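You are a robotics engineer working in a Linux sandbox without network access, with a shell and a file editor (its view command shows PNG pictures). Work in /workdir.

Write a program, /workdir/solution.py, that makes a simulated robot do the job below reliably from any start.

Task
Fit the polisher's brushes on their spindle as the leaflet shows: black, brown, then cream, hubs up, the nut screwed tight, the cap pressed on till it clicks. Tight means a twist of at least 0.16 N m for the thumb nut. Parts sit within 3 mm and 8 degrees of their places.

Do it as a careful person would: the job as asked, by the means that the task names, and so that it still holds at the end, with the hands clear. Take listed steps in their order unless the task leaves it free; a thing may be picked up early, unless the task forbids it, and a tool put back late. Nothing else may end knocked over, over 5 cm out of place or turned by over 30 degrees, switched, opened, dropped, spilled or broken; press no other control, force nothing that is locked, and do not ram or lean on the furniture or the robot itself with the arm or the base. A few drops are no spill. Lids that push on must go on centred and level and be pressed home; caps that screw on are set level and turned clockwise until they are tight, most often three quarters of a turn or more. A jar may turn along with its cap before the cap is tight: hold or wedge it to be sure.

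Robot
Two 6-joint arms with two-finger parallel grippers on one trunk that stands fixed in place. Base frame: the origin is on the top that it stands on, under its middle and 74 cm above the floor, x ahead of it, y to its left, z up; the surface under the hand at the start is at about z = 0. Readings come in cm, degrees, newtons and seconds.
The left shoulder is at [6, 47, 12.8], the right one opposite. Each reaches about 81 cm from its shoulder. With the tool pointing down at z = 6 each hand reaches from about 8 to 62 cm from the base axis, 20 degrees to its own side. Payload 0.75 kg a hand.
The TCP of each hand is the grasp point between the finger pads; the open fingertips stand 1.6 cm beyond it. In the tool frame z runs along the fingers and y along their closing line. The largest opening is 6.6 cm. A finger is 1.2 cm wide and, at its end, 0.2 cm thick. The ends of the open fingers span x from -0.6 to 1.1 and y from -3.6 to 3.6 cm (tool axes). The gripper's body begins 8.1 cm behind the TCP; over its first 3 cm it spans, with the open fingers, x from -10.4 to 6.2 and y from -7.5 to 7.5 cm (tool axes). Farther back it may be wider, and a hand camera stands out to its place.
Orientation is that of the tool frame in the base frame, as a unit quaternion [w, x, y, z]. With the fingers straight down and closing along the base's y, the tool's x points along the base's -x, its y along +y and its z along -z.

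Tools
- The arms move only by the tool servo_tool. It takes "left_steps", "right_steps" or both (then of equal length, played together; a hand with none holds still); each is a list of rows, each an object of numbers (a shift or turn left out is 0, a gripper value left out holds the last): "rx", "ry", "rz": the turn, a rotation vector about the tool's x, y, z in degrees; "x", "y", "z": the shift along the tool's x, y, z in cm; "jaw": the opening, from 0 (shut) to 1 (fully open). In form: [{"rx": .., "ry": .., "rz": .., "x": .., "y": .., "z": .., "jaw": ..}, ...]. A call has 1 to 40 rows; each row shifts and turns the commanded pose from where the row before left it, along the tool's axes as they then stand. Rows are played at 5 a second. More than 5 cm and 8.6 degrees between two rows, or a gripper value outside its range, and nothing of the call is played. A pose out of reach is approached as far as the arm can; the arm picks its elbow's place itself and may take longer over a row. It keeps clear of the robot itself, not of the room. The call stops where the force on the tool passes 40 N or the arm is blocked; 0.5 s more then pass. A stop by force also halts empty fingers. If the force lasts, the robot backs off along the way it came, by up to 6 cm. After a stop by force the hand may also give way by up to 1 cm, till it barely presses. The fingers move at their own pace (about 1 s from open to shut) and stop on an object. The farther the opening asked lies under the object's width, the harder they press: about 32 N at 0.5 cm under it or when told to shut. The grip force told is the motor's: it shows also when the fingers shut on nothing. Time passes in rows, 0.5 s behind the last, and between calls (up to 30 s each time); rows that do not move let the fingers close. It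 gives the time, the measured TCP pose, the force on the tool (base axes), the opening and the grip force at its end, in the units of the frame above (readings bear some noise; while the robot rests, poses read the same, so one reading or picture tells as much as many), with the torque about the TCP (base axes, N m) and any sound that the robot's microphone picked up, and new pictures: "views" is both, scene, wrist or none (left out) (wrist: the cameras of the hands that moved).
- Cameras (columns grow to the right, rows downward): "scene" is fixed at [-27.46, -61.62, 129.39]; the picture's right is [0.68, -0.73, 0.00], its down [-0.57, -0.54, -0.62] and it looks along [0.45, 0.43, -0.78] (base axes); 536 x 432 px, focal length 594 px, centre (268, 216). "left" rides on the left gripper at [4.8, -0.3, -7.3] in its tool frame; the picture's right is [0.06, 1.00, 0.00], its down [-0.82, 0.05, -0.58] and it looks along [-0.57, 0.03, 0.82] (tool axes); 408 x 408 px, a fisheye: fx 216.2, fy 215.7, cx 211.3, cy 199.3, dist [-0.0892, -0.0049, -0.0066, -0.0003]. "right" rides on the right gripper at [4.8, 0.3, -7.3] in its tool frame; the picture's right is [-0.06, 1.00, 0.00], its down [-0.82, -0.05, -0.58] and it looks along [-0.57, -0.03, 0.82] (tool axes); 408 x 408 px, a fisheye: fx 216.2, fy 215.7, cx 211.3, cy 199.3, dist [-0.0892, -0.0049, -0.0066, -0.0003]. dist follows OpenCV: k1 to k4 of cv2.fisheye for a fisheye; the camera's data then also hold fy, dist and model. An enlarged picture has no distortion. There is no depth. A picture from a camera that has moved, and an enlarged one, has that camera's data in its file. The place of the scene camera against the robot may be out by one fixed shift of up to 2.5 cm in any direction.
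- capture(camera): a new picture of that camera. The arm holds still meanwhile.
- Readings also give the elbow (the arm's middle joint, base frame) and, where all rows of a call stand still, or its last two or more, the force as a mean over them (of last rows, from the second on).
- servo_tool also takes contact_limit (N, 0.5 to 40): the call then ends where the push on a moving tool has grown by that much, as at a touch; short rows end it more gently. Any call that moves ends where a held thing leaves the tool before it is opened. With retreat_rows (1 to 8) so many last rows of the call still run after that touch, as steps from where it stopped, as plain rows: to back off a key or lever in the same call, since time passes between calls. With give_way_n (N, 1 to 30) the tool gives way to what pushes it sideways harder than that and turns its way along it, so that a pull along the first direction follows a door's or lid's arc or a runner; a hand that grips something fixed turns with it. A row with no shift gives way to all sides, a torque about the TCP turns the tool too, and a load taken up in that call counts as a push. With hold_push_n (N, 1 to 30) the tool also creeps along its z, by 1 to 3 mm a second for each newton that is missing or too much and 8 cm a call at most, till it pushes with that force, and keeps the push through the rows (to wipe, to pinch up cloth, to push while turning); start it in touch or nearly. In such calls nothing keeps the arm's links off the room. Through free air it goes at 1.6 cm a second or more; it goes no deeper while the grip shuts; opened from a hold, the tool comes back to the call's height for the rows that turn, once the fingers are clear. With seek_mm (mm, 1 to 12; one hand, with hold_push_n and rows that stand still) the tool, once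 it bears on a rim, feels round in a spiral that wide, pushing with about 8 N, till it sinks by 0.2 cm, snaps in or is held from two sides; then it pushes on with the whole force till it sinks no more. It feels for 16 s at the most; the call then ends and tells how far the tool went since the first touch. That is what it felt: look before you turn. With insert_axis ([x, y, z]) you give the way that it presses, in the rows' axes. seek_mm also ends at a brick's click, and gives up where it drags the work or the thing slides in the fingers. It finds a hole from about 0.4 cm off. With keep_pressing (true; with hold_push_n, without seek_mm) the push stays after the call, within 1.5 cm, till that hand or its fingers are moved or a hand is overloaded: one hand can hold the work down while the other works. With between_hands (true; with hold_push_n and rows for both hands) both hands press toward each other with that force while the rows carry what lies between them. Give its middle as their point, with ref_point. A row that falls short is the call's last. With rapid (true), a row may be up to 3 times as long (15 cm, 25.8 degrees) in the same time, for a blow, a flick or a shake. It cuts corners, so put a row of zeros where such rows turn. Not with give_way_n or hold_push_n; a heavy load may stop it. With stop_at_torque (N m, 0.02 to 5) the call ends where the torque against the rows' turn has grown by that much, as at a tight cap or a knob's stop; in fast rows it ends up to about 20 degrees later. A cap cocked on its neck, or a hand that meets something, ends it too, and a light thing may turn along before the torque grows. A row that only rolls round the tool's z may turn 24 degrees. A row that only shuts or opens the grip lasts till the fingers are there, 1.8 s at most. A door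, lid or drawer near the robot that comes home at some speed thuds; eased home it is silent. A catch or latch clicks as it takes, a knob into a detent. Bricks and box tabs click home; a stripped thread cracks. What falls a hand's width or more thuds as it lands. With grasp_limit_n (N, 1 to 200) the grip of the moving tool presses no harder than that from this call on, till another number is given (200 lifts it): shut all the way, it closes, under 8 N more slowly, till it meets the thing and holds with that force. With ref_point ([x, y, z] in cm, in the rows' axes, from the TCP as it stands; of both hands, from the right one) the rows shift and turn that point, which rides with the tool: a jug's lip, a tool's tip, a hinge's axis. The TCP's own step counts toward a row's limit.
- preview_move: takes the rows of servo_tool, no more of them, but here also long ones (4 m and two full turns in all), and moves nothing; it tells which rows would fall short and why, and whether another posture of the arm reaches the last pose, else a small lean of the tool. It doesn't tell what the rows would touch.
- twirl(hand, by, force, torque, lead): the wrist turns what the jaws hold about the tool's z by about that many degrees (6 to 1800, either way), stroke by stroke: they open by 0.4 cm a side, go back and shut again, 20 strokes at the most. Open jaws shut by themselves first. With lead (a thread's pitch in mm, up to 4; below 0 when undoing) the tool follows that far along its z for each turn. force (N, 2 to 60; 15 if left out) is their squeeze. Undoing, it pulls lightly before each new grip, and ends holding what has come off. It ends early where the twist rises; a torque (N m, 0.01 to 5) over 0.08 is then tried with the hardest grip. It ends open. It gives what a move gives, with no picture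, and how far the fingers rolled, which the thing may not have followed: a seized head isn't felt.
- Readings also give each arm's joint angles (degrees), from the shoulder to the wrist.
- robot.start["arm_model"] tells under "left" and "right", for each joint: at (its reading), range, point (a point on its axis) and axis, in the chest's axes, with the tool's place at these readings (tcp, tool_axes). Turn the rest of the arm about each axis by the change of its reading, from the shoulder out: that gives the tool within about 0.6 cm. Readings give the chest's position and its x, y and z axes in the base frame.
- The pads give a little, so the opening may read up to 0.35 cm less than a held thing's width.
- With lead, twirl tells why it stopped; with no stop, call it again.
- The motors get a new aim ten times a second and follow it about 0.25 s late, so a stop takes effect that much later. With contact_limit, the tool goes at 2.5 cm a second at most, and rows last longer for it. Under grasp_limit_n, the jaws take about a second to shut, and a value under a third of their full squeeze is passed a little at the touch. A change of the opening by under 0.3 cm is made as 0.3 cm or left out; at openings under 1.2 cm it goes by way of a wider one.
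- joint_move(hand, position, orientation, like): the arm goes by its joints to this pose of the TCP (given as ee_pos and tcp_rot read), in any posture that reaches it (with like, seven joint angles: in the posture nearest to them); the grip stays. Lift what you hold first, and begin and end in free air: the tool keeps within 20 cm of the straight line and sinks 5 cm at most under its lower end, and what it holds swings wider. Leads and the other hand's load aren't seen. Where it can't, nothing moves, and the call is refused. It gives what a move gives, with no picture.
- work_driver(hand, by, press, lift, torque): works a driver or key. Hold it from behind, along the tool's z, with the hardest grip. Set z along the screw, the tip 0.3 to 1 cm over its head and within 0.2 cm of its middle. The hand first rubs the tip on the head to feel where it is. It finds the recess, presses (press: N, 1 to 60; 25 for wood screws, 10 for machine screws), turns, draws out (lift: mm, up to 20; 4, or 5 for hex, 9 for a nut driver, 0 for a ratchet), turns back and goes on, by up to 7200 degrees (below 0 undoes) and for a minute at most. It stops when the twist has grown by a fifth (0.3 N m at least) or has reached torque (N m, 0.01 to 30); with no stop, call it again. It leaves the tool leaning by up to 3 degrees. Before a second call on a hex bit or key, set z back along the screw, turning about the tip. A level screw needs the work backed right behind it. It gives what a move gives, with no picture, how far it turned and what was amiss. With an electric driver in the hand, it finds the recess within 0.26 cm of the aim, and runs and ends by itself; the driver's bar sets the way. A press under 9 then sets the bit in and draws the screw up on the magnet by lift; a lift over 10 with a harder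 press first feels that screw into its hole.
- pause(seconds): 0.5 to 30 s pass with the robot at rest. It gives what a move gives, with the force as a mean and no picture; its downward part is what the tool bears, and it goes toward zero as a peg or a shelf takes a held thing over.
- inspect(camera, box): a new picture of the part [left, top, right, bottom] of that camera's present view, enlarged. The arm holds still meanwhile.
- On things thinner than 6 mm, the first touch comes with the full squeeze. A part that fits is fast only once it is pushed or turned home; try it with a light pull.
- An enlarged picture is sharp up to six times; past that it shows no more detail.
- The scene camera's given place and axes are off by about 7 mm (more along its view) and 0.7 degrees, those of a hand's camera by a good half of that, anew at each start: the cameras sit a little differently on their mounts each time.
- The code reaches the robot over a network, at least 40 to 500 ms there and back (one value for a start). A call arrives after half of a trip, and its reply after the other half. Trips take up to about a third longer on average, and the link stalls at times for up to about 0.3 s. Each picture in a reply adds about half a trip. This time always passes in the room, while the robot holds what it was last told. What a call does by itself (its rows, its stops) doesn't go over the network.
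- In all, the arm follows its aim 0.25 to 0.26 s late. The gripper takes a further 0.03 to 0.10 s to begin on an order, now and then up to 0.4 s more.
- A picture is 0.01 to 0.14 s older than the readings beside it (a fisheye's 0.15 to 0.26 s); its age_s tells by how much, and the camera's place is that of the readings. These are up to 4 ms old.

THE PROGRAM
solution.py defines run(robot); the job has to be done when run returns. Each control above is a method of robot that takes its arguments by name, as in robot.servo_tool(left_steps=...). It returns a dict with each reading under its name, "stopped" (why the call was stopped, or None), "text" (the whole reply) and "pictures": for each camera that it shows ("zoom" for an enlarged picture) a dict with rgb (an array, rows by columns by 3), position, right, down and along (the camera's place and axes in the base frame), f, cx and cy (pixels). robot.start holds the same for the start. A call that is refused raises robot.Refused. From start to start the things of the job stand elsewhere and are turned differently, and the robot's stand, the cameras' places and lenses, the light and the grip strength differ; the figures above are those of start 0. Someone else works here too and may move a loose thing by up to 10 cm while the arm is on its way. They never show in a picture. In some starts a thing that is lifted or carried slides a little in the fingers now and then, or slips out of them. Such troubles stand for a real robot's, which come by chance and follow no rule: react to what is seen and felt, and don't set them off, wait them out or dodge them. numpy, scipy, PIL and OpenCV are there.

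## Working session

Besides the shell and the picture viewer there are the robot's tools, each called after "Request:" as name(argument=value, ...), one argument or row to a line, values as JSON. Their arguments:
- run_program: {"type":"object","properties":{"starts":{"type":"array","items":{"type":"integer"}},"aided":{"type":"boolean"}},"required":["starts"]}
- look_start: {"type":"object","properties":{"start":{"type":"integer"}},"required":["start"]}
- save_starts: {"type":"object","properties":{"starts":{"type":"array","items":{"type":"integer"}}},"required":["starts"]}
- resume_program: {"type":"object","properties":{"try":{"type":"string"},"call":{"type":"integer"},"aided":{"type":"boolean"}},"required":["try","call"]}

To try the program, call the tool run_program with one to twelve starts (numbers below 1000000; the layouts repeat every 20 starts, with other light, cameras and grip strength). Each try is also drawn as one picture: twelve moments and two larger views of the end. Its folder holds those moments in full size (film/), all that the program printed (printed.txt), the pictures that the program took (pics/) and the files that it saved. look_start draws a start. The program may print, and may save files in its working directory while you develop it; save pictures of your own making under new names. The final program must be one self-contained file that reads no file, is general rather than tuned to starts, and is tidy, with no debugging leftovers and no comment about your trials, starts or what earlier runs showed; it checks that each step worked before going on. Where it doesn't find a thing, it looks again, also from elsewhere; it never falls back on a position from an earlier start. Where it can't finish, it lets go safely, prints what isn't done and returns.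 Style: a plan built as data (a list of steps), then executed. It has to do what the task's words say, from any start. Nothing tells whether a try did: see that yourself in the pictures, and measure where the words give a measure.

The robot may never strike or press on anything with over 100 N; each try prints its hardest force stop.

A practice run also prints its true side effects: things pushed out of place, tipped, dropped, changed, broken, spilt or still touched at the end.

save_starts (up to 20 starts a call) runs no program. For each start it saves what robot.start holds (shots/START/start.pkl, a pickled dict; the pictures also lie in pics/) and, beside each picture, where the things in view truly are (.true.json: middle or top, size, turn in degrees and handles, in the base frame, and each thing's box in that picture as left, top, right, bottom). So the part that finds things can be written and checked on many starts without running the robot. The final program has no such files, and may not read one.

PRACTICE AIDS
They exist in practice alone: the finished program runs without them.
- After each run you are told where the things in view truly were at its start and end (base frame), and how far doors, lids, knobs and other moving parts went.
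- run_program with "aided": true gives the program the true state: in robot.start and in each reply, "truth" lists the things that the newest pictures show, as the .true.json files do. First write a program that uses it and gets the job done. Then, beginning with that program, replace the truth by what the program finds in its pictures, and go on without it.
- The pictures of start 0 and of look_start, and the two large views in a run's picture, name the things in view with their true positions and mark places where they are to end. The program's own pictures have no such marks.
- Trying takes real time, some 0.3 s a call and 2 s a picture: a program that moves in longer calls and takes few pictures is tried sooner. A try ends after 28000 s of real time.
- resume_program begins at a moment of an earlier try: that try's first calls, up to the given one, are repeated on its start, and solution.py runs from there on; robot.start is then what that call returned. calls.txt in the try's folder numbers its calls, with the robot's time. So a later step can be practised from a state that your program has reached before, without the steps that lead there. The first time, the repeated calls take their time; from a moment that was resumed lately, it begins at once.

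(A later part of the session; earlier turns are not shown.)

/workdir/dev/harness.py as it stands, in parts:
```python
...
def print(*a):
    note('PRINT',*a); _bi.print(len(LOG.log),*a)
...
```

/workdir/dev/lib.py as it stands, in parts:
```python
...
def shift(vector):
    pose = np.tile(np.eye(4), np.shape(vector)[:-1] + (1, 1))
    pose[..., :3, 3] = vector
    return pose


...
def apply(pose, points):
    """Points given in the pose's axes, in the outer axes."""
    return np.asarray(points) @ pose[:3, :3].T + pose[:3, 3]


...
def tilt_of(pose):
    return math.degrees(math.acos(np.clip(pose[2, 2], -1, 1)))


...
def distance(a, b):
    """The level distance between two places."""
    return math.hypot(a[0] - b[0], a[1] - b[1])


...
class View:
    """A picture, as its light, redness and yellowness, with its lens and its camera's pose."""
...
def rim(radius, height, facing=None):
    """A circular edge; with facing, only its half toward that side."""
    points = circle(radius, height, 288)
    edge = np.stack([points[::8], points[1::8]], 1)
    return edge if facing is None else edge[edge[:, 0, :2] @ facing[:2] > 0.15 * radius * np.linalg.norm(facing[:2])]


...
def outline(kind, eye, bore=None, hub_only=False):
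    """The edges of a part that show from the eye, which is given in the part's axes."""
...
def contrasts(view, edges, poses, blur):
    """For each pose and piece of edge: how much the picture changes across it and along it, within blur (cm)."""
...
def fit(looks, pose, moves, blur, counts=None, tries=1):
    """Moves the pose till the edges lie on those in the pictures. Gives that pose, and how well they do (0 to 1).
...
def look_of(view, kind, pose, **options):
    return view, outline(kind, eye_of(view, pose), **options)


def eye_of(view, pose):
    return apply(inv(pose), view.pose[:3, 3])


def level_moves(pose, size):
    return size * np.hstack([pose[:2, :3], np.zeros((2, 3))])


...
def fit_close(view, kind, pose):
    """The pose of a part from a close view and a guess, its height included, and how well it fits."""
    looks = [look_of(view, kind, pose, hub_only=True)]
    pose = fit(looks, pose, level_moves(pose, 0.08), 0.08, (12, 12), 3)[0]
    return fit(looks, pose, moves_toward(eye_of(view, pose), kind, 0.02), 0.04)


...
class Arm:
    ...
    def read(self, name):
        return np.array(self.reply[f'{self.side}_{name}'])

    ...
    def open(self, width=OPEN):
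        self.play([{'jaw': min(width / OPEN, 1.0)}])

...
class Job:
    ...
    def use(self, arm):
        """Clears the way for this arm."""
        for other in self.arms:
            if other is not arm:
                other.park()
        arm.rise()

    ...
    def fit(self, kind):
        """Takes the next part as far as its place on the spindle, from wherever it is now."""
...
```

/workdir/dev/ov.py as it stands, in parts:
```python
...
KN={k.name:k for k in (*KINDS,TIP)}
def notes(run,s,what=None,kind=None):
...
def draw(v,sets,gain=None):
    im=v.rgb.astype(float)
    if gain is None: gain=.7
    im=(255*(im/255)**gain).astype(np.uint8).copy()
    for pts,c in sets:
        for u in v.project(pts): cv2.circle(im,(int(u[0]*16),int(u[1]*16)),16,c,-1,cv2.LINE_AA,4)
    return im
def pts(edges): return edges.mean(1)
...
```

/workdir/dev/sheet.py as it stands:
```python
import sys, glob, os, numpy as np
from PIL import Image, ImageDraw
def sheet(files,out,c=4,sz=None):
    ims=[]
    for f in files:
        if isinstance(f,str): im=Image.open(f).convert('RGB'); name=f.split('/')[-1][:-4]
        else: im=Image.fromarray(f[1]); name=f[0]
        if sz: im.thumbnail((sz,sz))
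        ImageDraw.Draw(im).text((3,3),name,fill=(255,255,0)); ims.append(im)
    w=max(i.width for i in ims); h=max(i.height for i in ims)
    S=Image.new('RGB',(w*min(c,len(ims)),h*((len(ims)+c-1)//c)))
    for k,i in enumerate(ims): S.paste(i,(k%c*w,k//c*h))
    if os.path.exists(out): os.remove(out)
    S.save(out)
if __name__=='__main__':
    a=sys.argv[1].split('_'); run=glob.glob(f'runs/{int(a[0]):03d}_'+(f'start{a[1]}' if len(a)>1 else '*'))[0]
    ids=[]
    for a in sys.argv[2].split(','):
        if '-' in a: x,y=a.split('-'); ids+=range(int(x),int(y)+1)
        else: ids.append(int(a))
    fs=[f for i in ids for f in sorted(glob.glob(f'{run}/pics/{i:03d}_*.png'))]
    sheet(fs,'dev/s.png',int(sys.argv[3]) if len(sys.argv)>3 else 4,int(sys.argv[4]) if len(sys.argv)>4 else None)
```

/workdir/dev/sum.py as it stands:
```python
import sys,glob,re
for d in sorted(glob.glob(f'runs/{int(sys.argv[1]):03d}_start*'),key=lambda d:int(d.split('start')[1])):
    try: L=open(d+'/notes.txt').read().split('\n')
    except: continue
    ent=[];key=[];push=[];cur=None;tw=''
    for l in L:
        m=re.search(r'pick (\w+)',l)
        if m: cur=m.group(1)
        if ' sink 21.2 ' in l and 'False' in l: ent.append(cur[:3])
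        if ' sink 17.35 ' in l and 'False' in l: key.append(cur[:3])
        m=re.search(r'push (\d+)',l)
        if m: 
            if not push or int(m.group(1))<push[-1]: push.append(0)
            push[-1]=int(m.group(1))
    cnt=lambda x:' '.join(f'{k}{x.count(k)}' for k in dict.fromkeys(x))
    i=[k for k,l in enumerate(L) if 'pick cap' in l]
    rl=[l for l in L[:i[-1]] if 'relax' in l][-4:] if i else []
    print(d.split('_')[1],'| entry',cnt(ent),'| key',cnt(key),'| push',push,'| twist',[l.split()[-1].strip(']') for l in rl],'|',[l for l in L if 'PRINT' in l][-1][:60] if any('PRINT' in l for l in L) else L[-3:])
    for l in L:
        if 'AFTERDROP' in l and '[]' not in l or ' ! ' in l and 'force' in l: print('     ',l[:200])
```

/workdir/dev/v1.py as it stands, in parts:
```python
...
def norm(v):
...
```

Request:
run_program(
  starts=[15,3,10,11,14,1,5,0,2,4,6,7],
  aided=true,
)

```text
start 15: the program ran to its end; ended at 1336 s after 697 calls; force stops 0; side effects: none; picture: runs/026_start15/film.png
truly, at the start (base frame, cm): brush flange middle [17.2, 19.4, 0.5], turned -100.0 degrees; wheel brush middle [33.3, 36.4, 1.8], turned -117.0 degrees; spacer ring middle [20.3, 46.7, 0.6], turned -7.0 degrees; wheel brush middle [0.8, 13.9, 1.8], turned 71.0 degrees; spacer ring middle [30.0, -21.2, 0.6], turned 85.0 degrees; wheel brush middle [30.8, 63.2, 1.8], turned -57.0 degrees; brush flange middle [31.7, -1.4, 0.5], turned 92.0 degrees; ball bearing middle [35.8, 12.3, 0.5], turned -125.0 degrees; thumb nut middle [5.3, -9.1, 0.7], turned 95.0 degrees; end cap middle [37.6, 25.3, 0.8], turned 42.0 degrees
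truly, at the end (base frame, cm): wheel brush middle [25.8, 21.0, 5.7], turned -149.0 degrees; wheel brush middle [25.8, 21.0, 10.5], turned 154.0 degrees; spacer ring middle [25.8, 21.0, 12.9], turned 94.0 degrees; wheel brush middle [25.8, 21.0, 15.3], turned -146.0 degrees; brush flange middle [25.8, 21.0, 17.5], turned 93.0 degrees; ball bearing middle [25.8, 21.0, 18.4], turned -30.0 degrees; thumb nut middle [25.8, 21.0, 19.7], turned 177.0 degrees; end cap middle [25.8, 21.0, 21.6], turned 80.0 degrees
129 Mishap: the spacer is not in the fingers.
442 Mishap: stopped in row 8 (left hand): the held thing left the tool; the commanded pose is now the measured one.
693 All steps are done.
cpu 29 calls 697

start 3: the program ran to its end; ended at 1010 s after 685 calls; force stops 0; side effects: none; picture: runs/026_start3/film.png
truly, at the start (base frame, cm): brush flange middle [14.9, 29.2, 0.5], turned -46.0 degrees; wheel brush middle [43.6, 30.5, 1.8], turned 117.0 degrees; spacer ring middle [31.0, 33.2, 0.6], turned -11.0 degrees; wheel brush middle [50.3, 3.3, 1.8], turned -52.0 degrees; spacer ring middle [30.6, -30.9, 0.6], turned -26.0 degrees; wheel brush middle [10.2, 14.8, 1.8], turned -65.0 degrees; brush flange middle [32.9, -2.1, 0.5], turned 15.0 degrees; ball bearing middle [28.3, 8.9, 0.5], turned 3.0 degrees; thumb nut middle [18.6, -6.0, 0.7], turned -41.0 degrees; end cap middle [23.6, 2.3, 0.8], turned 179.0 degrees
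truly, at the end (base frame, cm): brush flange middle [35.8, 11.0, 17.5], turned -89.0 degrees; wheel brush middle [35.8, 11.0, 5.7], turned 90.0 degrees; wheel brush middle [35.8, 11.0, 10.5], turned -30.0 degrees; spacer ring middle [35.8, 11.0, 12.9], turned 31.0 degrees; wheel brush middle [35.8, 11.0, 15.3], turned -29.0 degrees; ball bearing middle [35.8, 11.0, 18.4], turned -48.0 degrees; thumb nut middle [35.8, 11.0, 19.7], turned -14.0 degrees; end cap middle [35.8, 11.0, 21.6], turned -161.0 degrees
338 Mishap: the fingers did not get down round the bearing.
681 All steps are done.
cpu 27 calls 685

start 10: the program ran to its end; ended at 1012 s after 632 calls; force stops 0; side effects: none; picture: runs/026_start10/film.png
truly, at the start (base frame, cm): brush flange middle [28.0, 6.4, 0.5], turned -177.0 degrees; wheel brush middle [49.3, -1.8, 1.8], turned 114.0 degrees; spacer ring middle [45.3, 10.8, 0.6], turned -92.0 degrees; wheel brush middle [42.4, -25.3, 1.8], turned 163.0 degrees; spacer ring middle [8.1, -25.6, 0.6], turned 7.0 degrees; wheel brush middle [38.6, 31.5, 1.8], turned -71.0 degrees; brush flange middle [47.4, -37.5, 0.5], turned 144.0 degrees; ball bearing middle [22.5, -20.6, 0.5], turned 125.0 degrees; thumb nut middle [15.0, 10.7, 0.7], turned -113.0 degrees; end cap middle [13.6, -23.5, 0.8], turned 110.0 degrees
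truly, at the end (base frame, cm): wheel brush middle [30.8, -9.0, 5.7], turned 153.0 degrees; spacer ring middle [30.8, -9.0, 8.1], turned -94.0 degrees; wheel brush middle [30.8, -9.0, 10.5], turned -151.0 degrees; wheel brush middle [30.8, -9.0, 15.3], turned -148.0 degrees; brush flange middle [30.8, -9.0, 17.5], turned -150.0 degrees; ball bearing middle [30.8, -9.0, 18.4], turned 131.0 degrees; thumb nut middle [30.8, -9.0, 19.7], turned -145.0 degrees; end cap middle [30.8, -9.0, 21.6], turned 89.0 degrees
628 All steps are done.
cpu 21 calls 632

start 11: the program ran to its end; ended at 1144 s after 625 calls; force stops 0; side effects: none; picture: runs/026_start11/film.png
truly, at the start (base frame, cm): brush flange middle [48.9, 12.7, 0.5], turned 73.0 degrees; wheel brush middle [43.0, 25.4, 1.8], turned 2.0 degrees; spacer ring middle [26.7, 8.0, 0.6], turned -82.0 degrees; wheel brush middle [42.5, -4.4, 1.8], turned -61.0 degrees; spacer ring middle [15.2, 17.3, 0.6], turned 76.0 degrees; wheel brush middle [36.0, 46.7, 1.8], turned -154.0 degrees; brush flange middle [49.8, -18.7, 0.5], turned -112.0 degrees; ball bearing middle [16.3, -0.4, 0.5], turned -120.0 degrees; thumb nut middle [33.6, 22.8, 0.7], turned -168.0 degrees; end cap middle [42.2, 7.6, 0.8], turned 149.0 degrees
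truly, at the end (base frame, cm): wheel brush middle [35.8, 11.0, 5.7], turned -33.0 degrees; spacer ring middle [35.8, 11.0, 8.1], turned -90.0 degrees; wheel brush middle [35.8, 11.0, 10.5], turned -90.0 degrees; spacer ring middle [35.8, 11.0, 12.9], turned 91.0 degrees; wheel brush middle [35.8, 11.0, 15.3], turned 150.0 degrees; brush flange middle [35.8, 11.0, 17.5], turned -90.0 degrees; ball bearing middle [35.8, 11.0, 18.4], turned -99.0 degrees; thumb nut middle [35.8, 11.0, 19.7], turned -159.0 degrees; end cap middle [35.8, 11.0, 21.6], turned -88.0 degrees
621 All steps are done.
cpu 23 calls 625

start 14: the program ran to its end; ended at 1186 s after 821 calls; force stops 0; side effects: none; picture: runs/026_start14/film.png
truly, at the start (base frame, cm): brush flange middle [35.9, 33.7, 0.5], turned 86.0 degrees; wheel brush middle [45.7, 14.4, 1.8], turned 126.0 degrees; spacer ring middle [45.3, 1.8, 0.6], turned 171.0 degrees; wheel brush middle [46.7, -7.5, 1.8], turned 81.0 degrees; spacer ring middle [32.2, -22.4, 0.6], turned 153.0 degrees; wheel brush middle [36.8, 48.1, 1.8], turned -100.0 degrees; brush flange middle [34.9, -7.4, 0.5], turned -107.0 degrees; ball bearing middle [18.5, -5.4, 0.5], turned 78.0 degrees; thumb nut middle [29.4, 9.1, 0.7], turned -8.0 degrees; end cap middle [19.7, 34.3, 0.8], turned 99.0 degrees
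truly, at the end (base frame, cm): brush flange middle [35.8, 6.0, 17.5], turned 92.0 degrees; wheel brush middle [35.8, 6.0, 5.7], turned 90.0 degrees; wheel brush middle [35.8, 6.0, 10.5], turned 92.0 degrees; wheel brush middle [35.8, 6.0, 15.3], turned -150.0 degrees; ball bearing middle [35.8, 6.0, 18.4], turned 98.0 degrees; thumb nut middle [35.8, 6.0, 19.7], turned -29.0 degrees; end cap middle [35.8, 6.0, 21.6], turned 105.0 degrees
400 Mishap: the fingers did not get down round the thumb nut.
435 Mishap: the fingers did not get down round the thumb nut.
468 Mishap: the fingers did not get down round the thumb nut.
501 Mishap: the fingers did not get down round the thumb nut.
535 Mishap: the fingers did not get down round the thumb nut.
817 All steps are done.
cpu 39 calls 821

start 1: the program ran to its end; ended at 921 s after 474 calls; force stops 0; side effects: none; picture: runs/026_start1/film.png
truly, at the start (base frame, cm): brush flange middle [35.0, 24.8, 0.5], turned -35.0 degrees; wheel brush middle [20.7, 1.1, 1.8], turned -9.0 degrees; spacer ring middle [46.5, 4.0, 0.6], turned 164.0 degrees; wheel brush middle [26.1, -20.8, 1.8], turned 38.0 degrees; spacer ring middle [13.3, -14.2, 0.6], turned -119.0 degrees; wheel brush middle [15.2, 24.1, 1.8], turned 117.0 degrees; brush flange middle [38.4, -1.8, 0.5], turned -52.0 degrees; ball bearing middle [48.9, -1.7, 0.5], turned -22.0 degrees; thumb nut middle [43.3, -13.6, 0.7], turned -146.0 degrees; end cap middle [36.7, 5.7, 0.8], turned -14.0 degrees
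truly, at the end (base frame, cm): brush flange middle [35.0, 24.8, 0.5], turned -35.0 degrees; wheel brush middle [30.8, 1.0, 5.7], turned 28.0 degrees; wheel brush middle [30.8, 1.0, 10.5], turned 31.0 degrees; spacer ring middle [30.8, 1.0, 12.9], turned -90.0 degrees; wheel brush middle [15.9, 24.7, 1.8], turned 116.0 degrees; ball bearing middle [48.9, -1.7, 0.5], turned -22.0 degrees; thumb nut middle [43.3, -13.6, 0.7], turned -146.0 degrees; end cap middle [32.1, 15.7, 0.8], turned 114.0 degrees
298 Mishap: stopped in row 4 (left hand): the held thing left the tool; the commanded pose is now the measured one.
449 Mishap: the cream brush was not found.
470 Mishap: no hand can get at the cream brush.
470 Mishap: no hand can get at the cream brush.
470 Mishap: no hand can get at the cream brush.
470 Mishap: no hand can get at the cream brush.
470 Mishap: no hand can get at the cream brush.
470 Mishap: no hand can get at the cream brush.
470 Not done: fit the cream brush; fit the upper flange; fit the bearing; press the bearing home; set the thumb nut on; screw the thumb nut tight; set the cap on; press the cap till it clicks.
cpu 74 calls 474

start 5: the program ran to its end; ended at 1198 s after 668 calls; force stops 0; side effects: none; picture: runs/026_start5/film.png
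truly, at the start (base frame, cm): brush flange middle [31.8, -3.7, 0.5], turned -5.0 degrees; wheel brush middle [42.0, 3.5, 1.8], turned -173.0 degrees; spacer ring middle [12.8, 20.5, 0.6], turned 143.0 degrees; wheel brush middle [48.8, -10.3, 1.8], turned -92.0 degrees; spacer ring middle [37.1, -15.3, 0.6], turned 66.0 degrees; wheel brush middle [25.1, 46.8, 1.8], turned -169.0 degrees; brush flange middle [23.2, -21.9, 0.5], turned 7.0 degrees; ball bearing middle [16.4, -6.7, 0.5], turned -156.0 degrees; thumb nut middle [26.1, 19.7, 0.7], turned 82.0 degrees; end cap middle [18.5, -12.0, 0.8], turned 91.0 degrees
truly, at the end (base frame, cm): wheel brush middle [30.8, 6.0, 5.7], turned -151.0 degrees; wheel brush middle [30.8, 6.0, 10.5], turned -86.0 degrees; wheel brush middle [30.8, 6.0, 15.3], turned 154.0 degrees; brush flange middle [30.8, 6.0, 17.5], turned 32.0 degrees; ball bearing middle [30.8, 6.0, 18.4], turned -138.0 degrees; thumb nut middle [30.8, 6.0, 19.7], turned 93.0 degrees; end cap middle [30.8, 6.0, 21.6], turned 109.0 degrees
52 Mishap: the flange is not where it was.
89 Mishap: stopped in row 4 (left hand): the held thing left the tool; the commanded pose is now the measured one.
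131 Mishap: stopped in row 6 (left hand): the held thing left the tool; the commanded pose is now the measured one.
228 Mishap: stopped in row 22 (left hand): the held thing left the tool; the commanded pose is now the measured one.
664 All steps are done.
cpu 32 calls 668

start 0: the program ran to its end; ended at 1082 s after 660 calls; force stops 0; side effects: none; picture: runs/026_start0/film.png
truly, at the start (base frame, cm): brush flange middle [15.5, 7.2, 0.5], turned 165.0 degrees; wheel brush middle [54.2, 12.6, 1.8], turned -71.0 degrees; spacer ring middle [43.5, 22.8, 0.6], turned 107.0 degrees; wheel brush middle [41.7, -16.9, 1.8], turned -144.0 degrees; spacer ring middle [54.2, -2.3, 0.6], turned 39.0 degrees; wheel brush middle [39.8, 37.0, 1.8], turned -168.0 degrees; brush flange middle [44.8, -29.4, 0.5], turned 19.0 degrees; ball bearing middle [16.0, -2.0, 0.5], turned 19.0 degrees; thumb nut middle [25.8, 21.1, 0.7], turned -137.0 degrees; end cap middle [29.6, 1.4, 0.8], turned 84.0 degrees
truly, at the end (base frame, cm): wheel brush middle [35.8, 1.0, 5.7], turned -90.0 degrees; spacer ring middle [35.8, 1.0, 12.9], turned 91.0 degrees; wheel brush middle [35.8, 1.0, 10.5], turned -149.0 degrees; spacer ring middle [35.8, 1.0, 8.1], turned 31.0 degrees; wheel brush middle [35.8, 1.0, 15.3], turned 151.0 degrees; brush flange middle [35.8, 1.0, 17.5], turned 89.0 degrees; ball bearing middle [35.8, 1.0, 18.4], turned 36.0 degrees; thumb nut middle [35.8, 1.0, 19.7], turned -128.0 degrees; end cap middle [35.8, 1.0, 21.6], turned 46.0 degrees
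656 All steps are done.
cpu 24 calls 660

start 2: the program ran to its end; ended at 443 s after 266 calls; force stops 0; side effects: none; picture: runs/026_start2/film.png
truly, at the start (base frame, cm): brush flange middle [26.3, 30.9, 0.5], turned -127.0 degrees; wheel brush middle [44.8, 30.7, 1.8], turned -104.0 degrees; spacer ring middle [23.8, 6.4, 0.6], turned 144.0 degrees; wheel brush middle [28.9, -18.0, 1.8], turned 11.0 degrees; spacer ring middle [47.1, 8.4, 0.6], turned -34.0 degrees; wheel brush middle [14.2, 20.8, 1.8], turned 88.0 degrees; brush flange middle [46.9, -35.7, 0.5], turned -14.0 degrees; ball bearing middle [25.9, -8.1, 0.5], turned 90.0 degrees; thumb nut middle [39.8, -9.0, 0.7], turned 102.0 degrees; end cap middle [46.2, -2.4, 0.8], turned 42.0 degrees
truly, at the end (base frame, cm): wheel brush middle [35.8, 1.0, 5.7], turned -153.0 degrees; wheel brush middle [35.8, 1.0, 10.5], turned 29.0 degrees; spacer ring middle [35.8, 1.0, 12.9], turned -30.0 degrees; wheel brush middle [14.3, 20.6, 1.8], turned 85.0 degrees; brush flange middle [46.9, -35.7, 0.5], turned -14.0 degrees; ball bearing middle [25.9, -8.1, 0.5], turned 90.0 degrees; thumb nut middle [39.8, -9.0, 0.7], turned 102.0 degrees; end cap middle [46.2, -2.4, 0.8], turned 42.0 degrees
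240 Mishap: stopped in row 4 (left hand): the held thing left the tool; the commanded pose is now the measured one.
262 Mishap: no hand can get at the cream brush.
262 Mishap: no hand can get at the cream brush.
262 Mishap: no hand can get at the cream brush.
262 Mishap: no hand can get at the cream brush.
262 Mishap: no hand can get at the cream brush.
262 Mishap: no hand can get at the cream brush.
262 Mishap: no hand can get at the cream brush.
262 Not done: fit the cream brush; fit the upper flange; fit the bearing; press the bearing home; set the thumb nut on; screw the thumb nut tight; set the cap on; press the cap till it clicks.
cpu 22 calls 266

start 4: the program ran to its end; ended at 1194 s after 628 calls; force stops 2, the hardest at 41 N; side effects: none; picture: runs/026_start4/film.png
truly, at the start (base frame, cm): brush flange middle [20.3, 7.3, 0.5], turned -36.0 degrees; wheel brush middle [50.8, 25.4, 1.8], turned 107.0 degrees; spacer ring middle [39.0, 28.6, 0.6], turned 103.0 degrees; wheel brush middle [41.4, -7.3, 1.8], turned 119.0 degrees; spacer ring middle [29.7, 3.0, 0.6], turned 134.0 degrees; wheel brush middle [49.2, 47.5, 1.8], turned 73.0 degrees; brush flange middle [38.8, -20.5, 0.5], turned 117.0 degrees; ball bearing middle [12.6, 24.4, 0.5], turned -163.0 degrees; thumb nut middle [47.7, 9.2, 0.7], turned 49.0 degrees; end cap middle [33.8, 26.2, 0.8], turned 35.0 degrees
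truly, at the end (base frame, cm): wheel brush middle [30.8, 16.0, 5.7], turned 90.0 degrees; spacer ring middle [30.8, 16.0, 12.9], turned 90.0 degrees; wheel brush middle [30.8, 16.0, 10.5], turned 93.0 degrees; wheel brush middle [30.8, 16.0, 15.3], turned 28.0 degrees; brush flange middle [30.8, 16.0, 17.5], turned -150.0 degrees; ball bearing middle [30.8, 15.9, 18.4], turned -144.0 degrees; thumb nut middle [30.8, 16.0, 19.7], turned 69.0 degrees; end cap middle [30.8, 16.0, 21.6], turned 37.0 degrees
624 All steps are done.
cpu 21 calls 628

start 6: the program ran to its end; ended at 1188 s after 682 calls; force stops 0; side effects: none; picture: runs/026_start6/film.png
truly, at the start (base frame, cm): brush flange middle [17.5, 20.5, 0.5], turned 147.0 degrees; wheel brush middle [41.7, 25.0, 1.8], turned -22.0 degrees; spacer ring middle [3.5, 19.4, 0.6], turned -124.0 degrees; wheel brush middle [50.5, 9.4, 1.8], turned -70.0 degrees; spacer ring middle [32.7, -1.5, 0.6], turned 53.0 degrees; wheel brush middle [27.4, 45.7, 1.8], turned -163.0 degrees; brush flange middle [29.6, 21.3, 0.5], turned 62.0 degrees; ball bearing middle [22.1, -23.4, 0.5], turned 57.0 degrees; thumb nut middle [20.2, -8.9, 0.7], turned -129.0 degrees; end cap middle [14.2, 32.8, 0.8], turned -112.0 degrees
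truly, at the end (base frame, cm): brush flange middle [30.8, 11.0, 17.5], turned 151.0 degrees; wheel brush middle [30.8, 11.0, 5.7], turned -30.0 degrees; spacer ring middle [30.8, 11.0, 12.9], turned -89.0 degrees; wheel brush middle [30.8, 11.0, 10.5], turned -89.0 degrees; wheel brush middle [30.8, 11.0, 15.3], turned 152.0 degrees; ball bearing middle [30.8, 11.0, 18.4], turned 77.0 degrees; thumb nut middle [30.8, 11.0, 19.7], turned -103.0 degrees; end cap middle [30.8, 11.0, 21.6], turned -94.0 degrees
323 Mishap: stopped in row 22 (left hand): the held thing left the tool; the commanded pose is now the measured one.
678 All steps are done.
cpu 25 calls 682

start 7: the program ran to its end; ended at 1023 s after 674 calls; force stops 0; side effects: none; picture: runs/026_start7/film.png
truly, at the start (base frame, cm): brush flange middle [23.7, 9.6, 0.5], turned -81.0 degrees; wheel brush middle [42.0, 29.0, 1.8], turned -38.0 degrees; spacer ring middle [17.4, 27.3, 0.6], turned -111.0 degrees; wheel brush middle [50.5, 0.5, 1.8], turned 17.0 degrees; spacer ring middle [30.3, -21.4, 0.6], turned -38.0 degrees; wheel brush middle [37.4, 49.6, 1.8], turned -58.0 degrees; brush flange middle [11.1, 1.1, 0.5], turned -78.0 degrees; ball bearing middle [36.2, -16.5, 0.5], turned -47.0 degrees; thumb nut middle [16.5, 18.1, 0.7], turned 41.0 degrees; end cap middle [47.1, 9.8, 0.8], turned 52.0 degrees
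truly, at the end (base frame, cm): wheel brush middle [35.8, 11.0, 5.7], turned -89.0 degrees; wheel brush middle [35.8, 11.0, 10.5], turned 29.0 degrees; wheel brush middle [35.8, 11.0, 15.3], turned -147.0 degrees; brush flange middle [35.8, 11.0, 17.5], turned 30.0 degrees; ball bearing middle [35.8, 11.0, 18.4], turned -32.0 degrees; thumb nut middle [35.8, 11.0, 19.7], turned 27.0 degrees; end cap middle [35.8, 11.0, 21.6], turned 45.0 degrees
597 Mishap: the cap is not in the fingers.
670 All steps are done.
cpu 24 calls 674
```

```bash
cd /workdir && python3 dev/sum.py 26; grep -n -A25 'left the tool' runs/026_start2/notes.txt | cut -c1-260 | head -60
```

```text
start0 | entry  | key  | push [32, 20] | twist ['0.09', '0.27', '-0.34', '0.39'] | [656] PRINT All steps are done.
start1 | entry  | key  | push [] | twist ['-0.03', '0.01'] | [470] PRINT Not done: fit the cream brush; fit the upper fla
start2 | entry  | key  | push [] | twist [] | [262] PRINT Not done: fit the cream brush; fit the upper fla
start3 | entry  | key  | push [32, 16] | twist ['0.08', '0.16', '-0.28', '0.39'] | [681] PRINT All steps are done.
start4 | entry  | key  | push [28, 24, 16] | twist ['0.07', '0.05', '-0.28', ''] | [624] PRINT All steps are done.
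      [376]    ! servo_tool stopped in row 2 (left hand): the force on the tool passed its limit at 40 N (the readings are from after the stop); the commanded pose is now the measured one None 
      [396]    ! servo_tool stopped in row 2 (left hand): the force on the tool passed its limit at 41 N (the readings are from after the stop); the commanded pose is now the measured one None 
start5 | entry  | key bla1 spa1 | push [9, 32, 16] | twist ['', '0.09', '-0.09', '0.47'] | [664] PRINT All steps are done.
start6 | entry  | key fla2 | push [32, 12] | twist ['0.06', '0.27', '-0.09', '0.36'] | [678] PRINT All steps are done.
start7 | entry  | key spa3 | push [9, 32, 16] | twist ['-0.24', '0.25', '-0.14', '0.64'] | [670] PRINT All steps are done.
start10 | entry  | key  | push [32, 36, 20] | twist ['-0.26', '0.35', '-0.32', '0.47'] | [628] PRINT All steps are done.
start11 | entry  | key  | push [32, 16] | twist ['0.11', '0.04', '-0.25', '0.63'] | [621] PRINT All steps are done.
start14 | entry  | key  | push [32, 20] | twist ['0.09', '0.08', '-0.11', '0.43'] | [817] PRINT All steps are done.
start15 | entry  | key bro1 spa1 fla1 | push [32, 20] | twist ['0.06', '0.18', '-0.34', '0.53'] | [693] PRINT All steps are done.
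87:[237]    ! servo_tool stopped in row 4 (left hand): the held thing left the tool; the commanded pose is now the measured one None 
88-[239]    AFTERDROP []
89-[239]     relax [14.47 20.53  7.11] swing 0 [ 0.1  1.1 -0.3] [-0.04 -0.01 -0.04]
90:[240] PRINT Mishap: stopped in row 4 (left hand): the held thing left the tool; the commanded pose is now the measured one.
91-[252]   strangers 3 [(array([14.43, 20.55]), np.float64(4.1), ['cream brush']), (array([-7.21, 18.77]), np.float64(2.8), ['cream brush'])]
92-[262]   fallen cream brush [14.43 20.55  0.  ] 4.12 3 -> [14.5  20.55  1.8 ] tilt 180.0 head 0 q 0.46 ([14.3, 20.6, 1.8], 85.0, 0)
93-[262] PRINT Mishap: no hand can get at the cream brush.
94-[262] PRINT Mishap: no hand can get at the cream brush.
95-[262] PRINT Mishap: no hand can get at the cream brush.
96-[262] PRINT Mishap: no hand can get at the cream brush.
97-[262] PRINT Mishap: no hand can get at the cream brush.
98-[262] PRINT Mishap: no hand can get at the cream brush.
99-[262] PRINT Mishap: no hand can get at the cream brush.
100-[262] PRINT Not done: fit the cream brush; fit the upper flange; fit the bearing; press the bearing home; set the thumb nut on; screw the thumb nut tight; set the cap on; press the cap till it clicks.
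```

```bash
cd /workdir && grep -A200 'left the tool' runs/026_start1/notes.txt | grep -v 'settle' | cut -c1-300 | head -70; cat dev/m8.py dev/m9.py
```

```text
[295]    ! servo_tool stopped in row 4 (left hand): the held thing left the tool; the commanded pose is now the measured one None 
[297]    AFTERDROP []
[297]     relax [14.94 24.12  6.92] swing -8 [ 0.2 -1.  -2.4] [-0.12 -0.05  0.03]
[298] PRINT Mishap: stopped in row 4 (left hand): the held thing left the tool; the commanded pose is now the measured one.
[310]   strangers 3 [(array([15.69, 24.83]), np.float64(4.2), ['cream brush'])]
[320]   fallen cream brush [15.69 24.83  0.  ] 4.15 3 -> [15.74 25.09  2.21] tilt 7.0 head -117 q 0.34 ([15.9, 24.7, 1.8], 116.0, 0)
[320] tour left 7 ['cream brush']
[335]   strangers 10 [(array([15.63, 24.88]), np.float64(4.0), ['cream brush']), (array([60.85, -7.1 ]), np.float64(3.8), ['cream brush'])]
[347]   fallen cream brush [60.85 -7.1   0.  ] 3.8 3 -> [61.23 -9.59  1.8 ] tilt 180.0 head 0 q 0.13 ([30.8, 1.0, 5.7], 28.0, 0)
[347] tour right 7 ['cream brush']
[362]   strangers 17 [(array([ 59.37, -26.2 ]), 6.0, ['cream brush']), (array([15.63, 24.88]), np.float64(4.0), ['cream brush']), (array([ 76.77, -35.82]), 6.0, ['cream brush']), (array([ 75.39, -28.78]), np.float64(3.2), ['cream brush'])]
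[372]   fallen cream brush [ 59.37 -26.2    0.  ] 6.0 3 -> [ 58.3  -22.22   4.35] tilt 83.0 head -18 q 0.23 ([30.8, 1.0, 5.7], 28.0, 0)
[382]   fallen cream brush [ 76.77 -35.82   0.  ] 6.0 3 -> [ 82.44 -42.8    5.15] tilt 90.0 head 60 q 0.19 ([30.8, 1.0, 5.7], 28.0, 0)
[389]   fallen cream brush [ 75.39 -28.78   0.  ] 3.16 2 -> [ 78.31 -31.36   5.15] tilt 90.0 head 75 q 0.13 ([30.8, 1.0, 5.7], 28.0, 0)
[400]   fallen cream brush [30.86  1.32 10.9 ] 5.15 3 -> [30.79  1.54 11.5 ] tilt 6.7 head -12 q 0.24 ([30.8, 1.0, 10.5], 31.0, 0)
[410]   fallen cream brush [30.86  1.32  0.35] 6.5 3 -> [29.78  6.95  4.41] tilt 76.9 head -89 q 0.25 ([30.8, 1.0, 5.7], 28.0, 0)
[410] tour left 7 ['cream brush']
[425]   strangers 24 [(array([ 59.37, -26.22]), 6.0, ['cream brush']), (array([15.65, 24.86]), np.float64(4.0), ['cream brush']), (array([ 76.77, -35.82]), 6.0, ['cream brush']), (array([ 75.39, -28.78]), np.float64(3.2), ['cream brush'])]
[425] tour right 7 ['cream brush']
[442]   strangers 31 [(array([ 59.37, -26.24]), 6.0, ['cream brush']), (array([15.65, 24.86]), np.float64(4.0), ['cream brush']), (array([ 75.02, -36.89]), np.float64(5.2), ['cream brush'])]
[449]   fallen cream brush [ 75.02 -36.89   0.  ] 5.2 2 -> [ 73.26 -42.25   5.21] tilt 81.9 head 100 q 0.28 ([30.8, 1.0, 5.7], 28.0, 0)
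[449] PRINT Mishap: the cream brush was not found.
[460]   strangers 3 [(array([15.67, 24.8 ]), np.float64(4.2), ['cream brush'])]
[470]   fallen cream brush [15.67 24.8   0.  ] 4.16 3 -> [15.87 24.93  1.8 ] tilt 180.0 head 0 q 0.38 ([15.9, 24.7, 1.8], 116.0, 0)
[470] PRINT Mishap: no hand can get at the cream brush.
[470] PRINT Mishap: no hand can get at the cream brush.
[470] PRINT Mishap: no hand can get at the cream brush.
[470] PRINT Mishap: no hand can get at the cream brush.
[470] PRINT Mishap: no hand can get at the cream brush.
[470] PRINT Mishap: no hand can get at the cream brush.
[470] PRINT Not done: fit the cream brush; fit the upper flange; fit the bearing; press the bearing home; set the thumb nut on; screw the thumb nut tight; set the cap on; press the cap till it clicks.
# m8 RUN S:CALL,... [refit]  overlays of fallen fits
exec(open('dev/ov.py').read().split("if __name__=='__main__':\n    ims")[0])
ims=[]
for sc in sys.argv[2].split(','):
    s,c=map(int,sc.split(':'))
    for n in notes(int(sys.argv[1]),s,['fallen']):
        if n['call']!=c: continue
        k=n['k']; P,q=n['res'],n['q']
        if len(sys.argv)>3: P,q=fit_fallen(n['views'],k,n['guess'],n['reach']); print(sc,k.name,apply(P,k.height/2*UP),round(tilt_of(P)),'q %.2f'%q)
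        for v in n['views']:
            im=draw(v,[(apply(P,pts(outline(k,eye_of(v,P)))),(255,0,255))])
            if k not in BRUSHES:
                u=v.project(apply(P,k.height/2*UP)).astype(int); h=100; u=np.clip(u,h,im.shape[0]-h); im=im[u[1]-h:u[1]+h,u[0]-h:u[0]+h]
            ims.append((f'{sc} {q:.2f}',im))
sheet(ims,'dev/s.png',6,290)
# per-class qualities of all fallen fits of a run
exec(open('dev/ov.py').read().split("if __name__=='__main__':\n    ims")[0])
import re
src=open('dev/lib.py').read(); i=src.index('def fit_fallen'); j=src.index('\n\n\n',i) if '\n\n\n' in src[i:] else None
f=src[i:src.index('# ------',i)].replace("    return max([results[0]]","    global CL; CL=[max([q for p,q in results if abs(tilt_of(p)-t)<5] or [0]) for t in (0,90,180)]+[max(q for p,q in leaning)]\n    return max([results[0]]"); exec(f)
for s in eval(sys.argv[2]):
    for n in notes(int(sys.argv[1]),s,['fallen'],sys.argv[3].split(',') if len(sys.argv)>3 else None):
        k=n['k']; t0=time.time(); P,q=fit_fallen(n['views'],k,n['guess'],n['reach']); c=apply(P,k.height/2*UP)
        T=[t for t in n['truth'] if k.name.split()[-1] in t['name'] and (k is FLANGE)==('flange' in t['name'])]
        T=min(T,key=lambda t:np.linalg.norm(np.array(t['centre'])-c)) if T else None
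        print(s,n['call'],k.name,'tilt',round(tilt_of(P)),'q %.2f'%q,np.array(CL),T and (np.array(T['centre'])-c,T['tilt']),'t %.0f'%(time.time()-t0))
```

```bash
cd /workdir && cat dev/ov.py && python3 dev/m8.py 26 2:262,1:320,1:470
```

```text
import sys,pickle,glob,time; sys.path.insert(0,'dev')
exec(open('dev/lib.py').read())
from sheet import sheet
np.set_printoptions(precision=2,suppress=True,linewidth=200)
KN={k.name:k for k in (*KINDS,TIP)}
def notes(run,s,what=None,kind=None):
    st,log,N=pickle.load(open(f'runs/{run:03d}_start{s}/log.pkl','rb')); out=[]
    for n in N:
        if what and n['what'] not in what or kind and not any(k in n['kind'] for k in kind): continue
        if n['what']=='fallen':
            zs=[r['pictures']['zoom'] for nm,k,r in log[:n['call']] if nm=='inspect'][-len(n['poses']):]; n['views']=[]
            for p,P in zip(zs,n['poses']): v=View(p); v.pose=P; v.rgb=p['rgb']; n['views'].append(v)
            n['k']=KN[n['kind']]; n['s']=s; out.append(n); continue
        if n['what']=='tip':
            zs=[r['pictures']['zoom'] for nm,k,r in log[:n['call']] if nm=='inspect']
            p=min(zs,key=lambda p:np.linalg.norm(np.array(p['along'])-n['pose'][:3,2]))
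        else: p=[r['pictures']['zoom'] for nm,k,r in log[:n['call']] if nm=='inspect'][-1]
        v=View(p); v.pose=n['pose']; v.rgb=p['rgb']; n['view']=v; n['k']=KN[n['kind']]; n['s']=s; n['run']=run; out.append(n)
    return out
def draw(v,sets,gain=None):
    im=v.rgb.astype(float)
    if gain is None: gain=.7
    im=(255*(im/255)**gain).astype(np.uint8).copy()
    for pts,c in sets:
        for u in v.project(pts): cv2.circle(im,(int(u[0]*16),int(u[1]*16)),16,c,-1,cv2.LINE_AA,4)
    return im
def pts(edges): return edges.mean(1)
if __name__=='__main__':
    ims=[]
    for s in sys.argv[2].split(','):
        N=notes(int(sys.argv[1]),int(s),sys.argv[3].split(','),sys.argv[4].split(',') if len(sys.argv)>4 and sys.argv[4] else None)
        if sys.argv[3]=='tip': N=N[-5:]
        for n in N:
            v,k=n['view'],n['k']
            P=n['res'] if n['what'] in('close','held') else shift(n['res']-k.height*UP) if n['what']=='tip' else shift(n['guess']+n['res']*UP)
            ims.append((f"{s} {n['call']} {n['what']} {k.name}",draw(v,[(apply(P,pts(outline(k,apply(inv(P),v.pose[:3,3])))),(255,0,255))])))
    sheet(ims,'dev/s.png',int(sys.argv[5]) if len(sys.argv)>5 else 5,int(sys.argv[6]) if len(sys.argv)>6 else 360)
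```

View /workdir/dev/s.png

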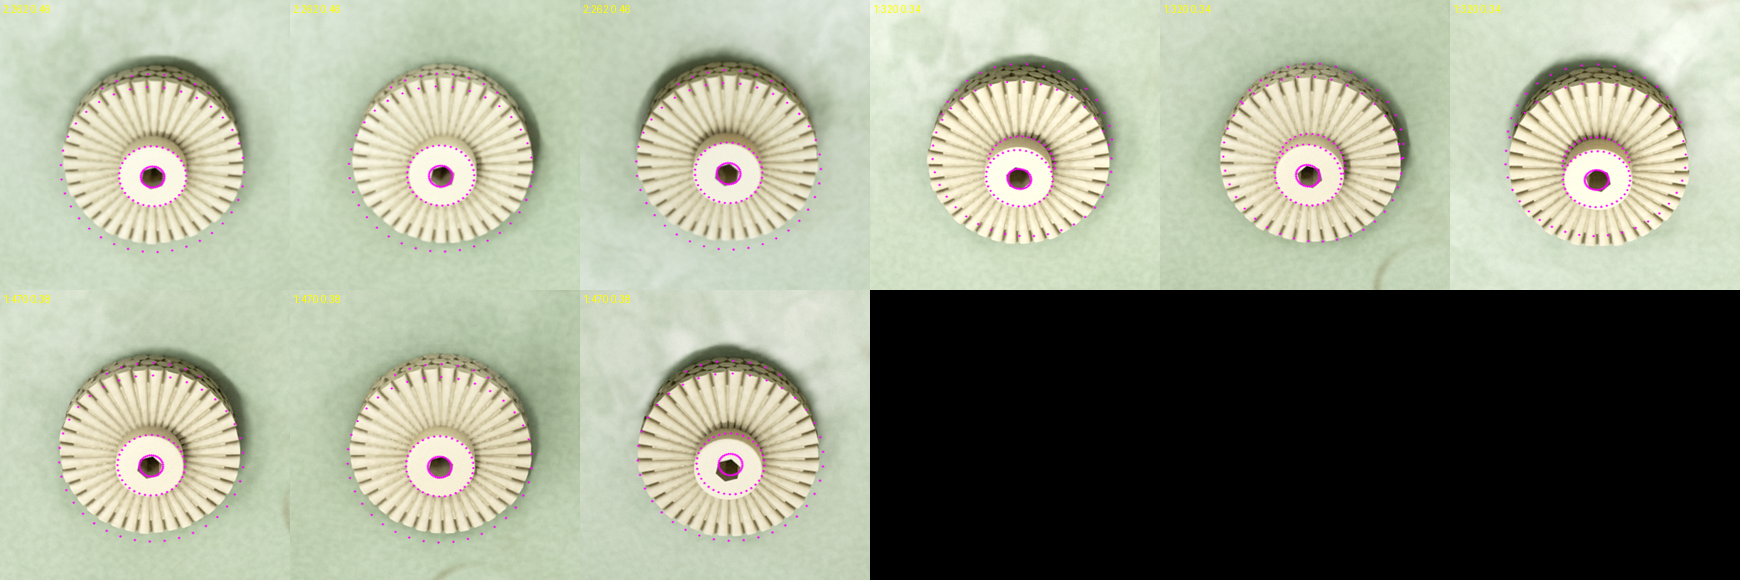

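```bash
cd /workdir && cat > dev/m10.py <<'E'
exec(open('dev/ov.py').read().split("if __name__=='__main__':\n    ims")[0])
import matplotlib; matplotlib.use('Agg')
E
python3 -c "import matplotlib" ; cat > dev/m10.py <<'E'
exec(open('dev/ov.py').read().split("if __name__=='__main__':\n    ims")[0])
D=[]
for d in sorted(glob.glob('runs/02[56]_start*')):
    run,s=int(d[5:8]),int(d.split('start')[1])
    for n in notes(run,s,['fallen'],['brush']):
        k=n['k']; T=[t for t in n['truth'] if 'wheel' in t['name']]
        T=min(T,key=lambda t:distance(t['centre'],n['guess'])) if T else None
        ok=T and distance(T['centre'],n['guess'])<3 and T['centre'][2]<5.4
        print(run,s,n['call'],k.name,n['guess'],'q %.2f'%n['q'],round(tilt_of(n['res'])),ok and (T['centre'],T['tilt']))
        n['T']=T if ok else None; n['id']=(run,s,n['call']); del n['truth']; D.append(n)
for n in D:
    for v in n['views']: pass
pickle.dump([{**n,'k':None,'views':[v.__dict__ for v in n['views']]} for n in D],open('dev/brushfallen.pkl','wb'))
E
python3 dev/m10.py
```

```text
25 1 276 black brush [26.49 32.32  0.  ] q 0.66 177 ([26.8, 32.0, 1.8], 180)
25 1 361 cream brush [24.7  18.45  0.  ] q 0.42 4 ([24.9, 18.2, 1.8], 0)
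25 1 403 brown brush [ 45.59 -19.23   0.  ] q 0.57 1 ([45.4, -19.7, 1.8], 0)
25 2 254 brown brush [16.19 -9.54  0.  ] q 0.42 3 ([16.2, -9.6, 1.8], 0)
25 2 296 cream brush [24.6  14.04  0.  ] q 0.57 3 ([24.4, 14.2, 1.8], 0)
25 2 334 black brush [43.99 52.97  0.  ] q 0.63 2 ([43.6, 53.1, 1.8], 0)
25 4 87 black brush [32.43 63.63  0.  ] q 0.49 1 ([31.8, 63.6, 1.8], 0)
25 4 251 brown brush [ 25.   -10.24   0.  ] q 0.50 2 ([24.1, -10.4, 1.8], 0)
26 1 320 cream brush [15.69 24.83  0.  ] q 0.34 7 ([15.9, 24.7, 1.8], 0)
26 1 347 cream brush [60.85 -7.1   0.  ] q 0.13 180 False
26 1 372 cream brush [ 59.37 -26.2    0.  ] q 0.23 83 False
26 1 382 cream brush [ 76.77 -35.82   0.  ] q 0.19 90 False
26 1 389 cream brush [ 75.39 -28.78   0.  ] q 0.13 90 False
26 1 400 cream brush [30.86  1.32 10.9 ] q 0.24 7 False
26 1 410 cream brush [30.86  1.32  0.35] q 0.25 77 False
26 1 449 cream brush [ 75.02 -36.89   0.  ] q 0.28 82 False
26 1 470 cream brush [15.67 24.8   0.  ] q 0.38 180 ([15.9, 24.7, 1.8], 0)
26 2 262 cream brush [14.43 20.55  0.  ] q 0.46 180 ([14.3, 20.6, 1.8], 0)
26 5 250 brown brush [38.53 28.58  0.  ] q 0.67 0 ([38.0, 28.3, 1.8], 0)Traceback (most recent call last):
  File "<string>", line 1, in <module>
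    import matplotlib
ModuleNotFoundError: No module named 'matplotlib'
```

```bash
cd /workdir && cat > dev/m11.py <<'E'
exec(open('dev/ov.py').read().split("if __name__=='__main__':\n    ims")[0])
def load():
    D=pickle.load(open('dev/brushfallen.pkl','rb'))
    for n in D:
        vs=[]
        for d in n['views']:
            v=View.__new__(View); v.__dict__=d; vs.append(v)
        n['views']=vs; n['k']=KN[n['kind']]
    return D
if __name__=='__main__':
  ims=[]
  for n in load():
    if not n['T'] or n['T']['tilt']>5: continue
    k=n['k']; out=[]
    for v in n['views']:
        P,q=fit_close(v,k,shift(np.array(n['T']['centre'])*(1,1,0)))
        P0=shift(np.array(n['T']['centre'])*(1,1,0))
        P,q=fit([look_of(v,k,P0,hub_only=True)],P0,level_moves(P0,.08),.08,(12,12),3)
        eye=eye_of(v,P); res=[]
        for z,face in((2.25,-eye),(2.25,eye),(0.1,eye)):
            rs=np.arange(4.6,5.6,.04); sc=[]
            for r in rs:
                e=rim(r,z,face); e=e[e[:,0,:2]@face[:2]>.6*r*np.linalg.norm(face[:2])]
                a,b=contrasts(v,e,P[None],.08); sc.append((np.sqrt(a)-.5*np.sqrt(b)).mean())
            res.append((round(rs[np.argmax(sc)],2),round(float(max(sc)),2)))
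        print(n['id'],k.name,'q %.2f'%q,P[:3,3]-P0[:3,3],[tuple(map(float,r)) for r in res])
    ims.append((str(n['id']),draw(v,[(apply(P,pts(outline(k,eye))),(255,0,255))])))
  sheet(ims,'dev/s.png',4,430)
E
python3 dev/m11.py
```

```text
(25, 1, 361) cream brush q 0.61 [-0.07  0.14  0.  ] [(5.2, 0.21), (5.28, 0.52), (4.92, 0.44)]
(25, 1, 361) cream brush q 0.58 [-0.02  0.36  0.  ] [(5.24, 0.25), (5.24, 0.35), (5.28, 0.35)]
(25, 1, 361) cream brush q 0.67 [-0.22  0.01  0.  ] [(5.2, 0.32), (5.24, 0.68), (4.92, 0.48)]
(25, 1, 403) brown brush q 0.63 [0.03 0.51 0.  ] [(5.04, 0.98), (5.52, 0.45), (5.08, 0.91)]
(25, 1, 403) brown brush q 0.65 [0.13 0.51 0.  ] [(5.04, 1.05), (5.56, 0.48), (5.08, 0.94)]
(25, 1, 403) brown brush q 0.66 [0.   0.55 0.  ] [(5.08, 0.96), (5.56, 0.5), (5.12, 0.91)]
(25, 2, 254) brown brush q 0.55 [-0.13  0.11  0.  ] [(5.2, 0.67), (5.16, 0.59), (5.16, 0.99)]
(25, 2, 254) brown brush q 0.59 [-0.12 -0.08  0.  ] [(5.2, 0.72), (5.16, 0.77), (5.16, 0.91)]
(25, 2, 254) brown brush q 0.57 [-0.02  0.17  0.  ] [(5.2, 0.61), (5.56, 0.47), (5.16, 0.96)]
(25, 2, 296) cream brush q 0.67 [ 0.29 -0.08  0.  ] [(5.24, 0.54), (5.12, 0.58), (5.2, 0.41)]
(25, 2, 296) cream brush q 0.67 [0.32 0.05 0.  ] [(5.24, 0.54), (5.16, 0.56), (5.2, 0.36)]
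(25, 2, 296) cream brush q 0.63 [ 0.19 -0.13  0.  ] [(5.24, 0.43), (5.16, 0.67), (5.2, 0.48)]
(25, 2, 334) black brush q 0.68 [ 0.41 -0.08  0.  ] [(5.24, 0.82), (5.12, 0.61), (5.12, 1.0)]
(25, 2, 334) black brush q 0.67 [0.36 0.04 0.  ] [(5.24, 0.82), (5.16, 0.69), (5.16, 1.08)]
(25, 2, 334) black brush q 0.70 [ 0.42 -0.21  0.  ] [(5.2, 0.79), (5.2, 0.52), (5.16, 0.88)]
(25, 4, 87) black brush q 0.63 [ 0.62 -0.02  0.  ] [(5.16, 0.81), (5.56, 0.38), (5.16, 0.87)]
(25, 4, 87) black brush q 0.59 [0.44 0.08 0.  ] [(5.16, 0.81), (5.56, 0.48), (5.08, 0.88)]
(25, 4, 87) black brush q 0.65 [ 0.76 -0.18  0.  ] [(5.12, 0.77), (5.48, 0.48), (5.12, 0.9)]
(25, 4, 251) brown brush q 0.54 [0.72 0.17 0.  ] [(5.2, 0.65), (5.12, 0.59), (5.12, 1.08)]
(25, 4, 251) brown brush q 0.59 [0.67 0.14 0.  ] [(5.16, 0.72), (5.16, 0.77), (5.16, 0.98)]
(25, 4, 251) brown brush q 0.59 [0.81 0.17 0.  ] [(5.2, 0.73), (5.16, 0.53), (5.16, 0.94)]
(26, 1, 320) cream brush q 0.62 [-0.27  0.02  0.  ] [(5.16, 0.36), (5.2, 0.61), (4.68, 0.5)]
(26, 1, 320) cream brush q 0.60 [0.03 0.21 0.  ] [(5.12, 0.24), (5.24, 0.39), (4.92, 0.42)]
(26, 1, 320) cream brush q 0.69 [-0.38 -0.02  0.  ] [(5.2, 0.35), (5.24, 0.45), (4.88, 0.58)]
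(26, 1, 470) cream brush q 0.63 [-0.05  0.1   0.  ] [(5.16, 0.28), (5.24, 0.45), (5.28, 0.48)]
(26, 1, 470) cream brush q 0.63 [-0.05  0.29  0.  ] [(5.28, 0.17), (5.48, 0.29), (4.88, 0.49)]
(26, 1, 470) cream brush q 0.67 [-0.28 -0.05  0.  ] [(5.2, 0.36), (5.24, 0.55), (4.88, 0.52)]
(26, 2, 262) cream brush q 0.72 [ 0.23 -0.09  0.  ] [(5.28, 0.15), (5.44, 0.46), (4.6, 0.49)]
(26, 2, 262) cream brush q 0.65 [0.27 0.04 0.  ] [(5.28, 0.15), (5.48, 0.3), (4.92, 0.45)]
(26, 2, 262) cream brush q 0.70 [ 0.09 -0.02  0.  ] [(5.12, 0.26), (5.24, 0.6), (4.88, 0.53)]
(26, 5, 250) brown brush q 0.73 [0.53 0.28 0.  ] [(5.2, 0.69), (5.16, 0.61), (5.16, 0.86)]
(26, 5, 250) brown brush q 0.69 [0.36 0.27 0.  ] [(5.24, 0.66), (5.16, 0.62), (5.2, 0.92)]
(26, 5, 250) brown brush q 0.73 [0.48 0.07 0.  ] [(5.16, 0.75), (5.16, 0.81), (5.2, 0.7)]
```

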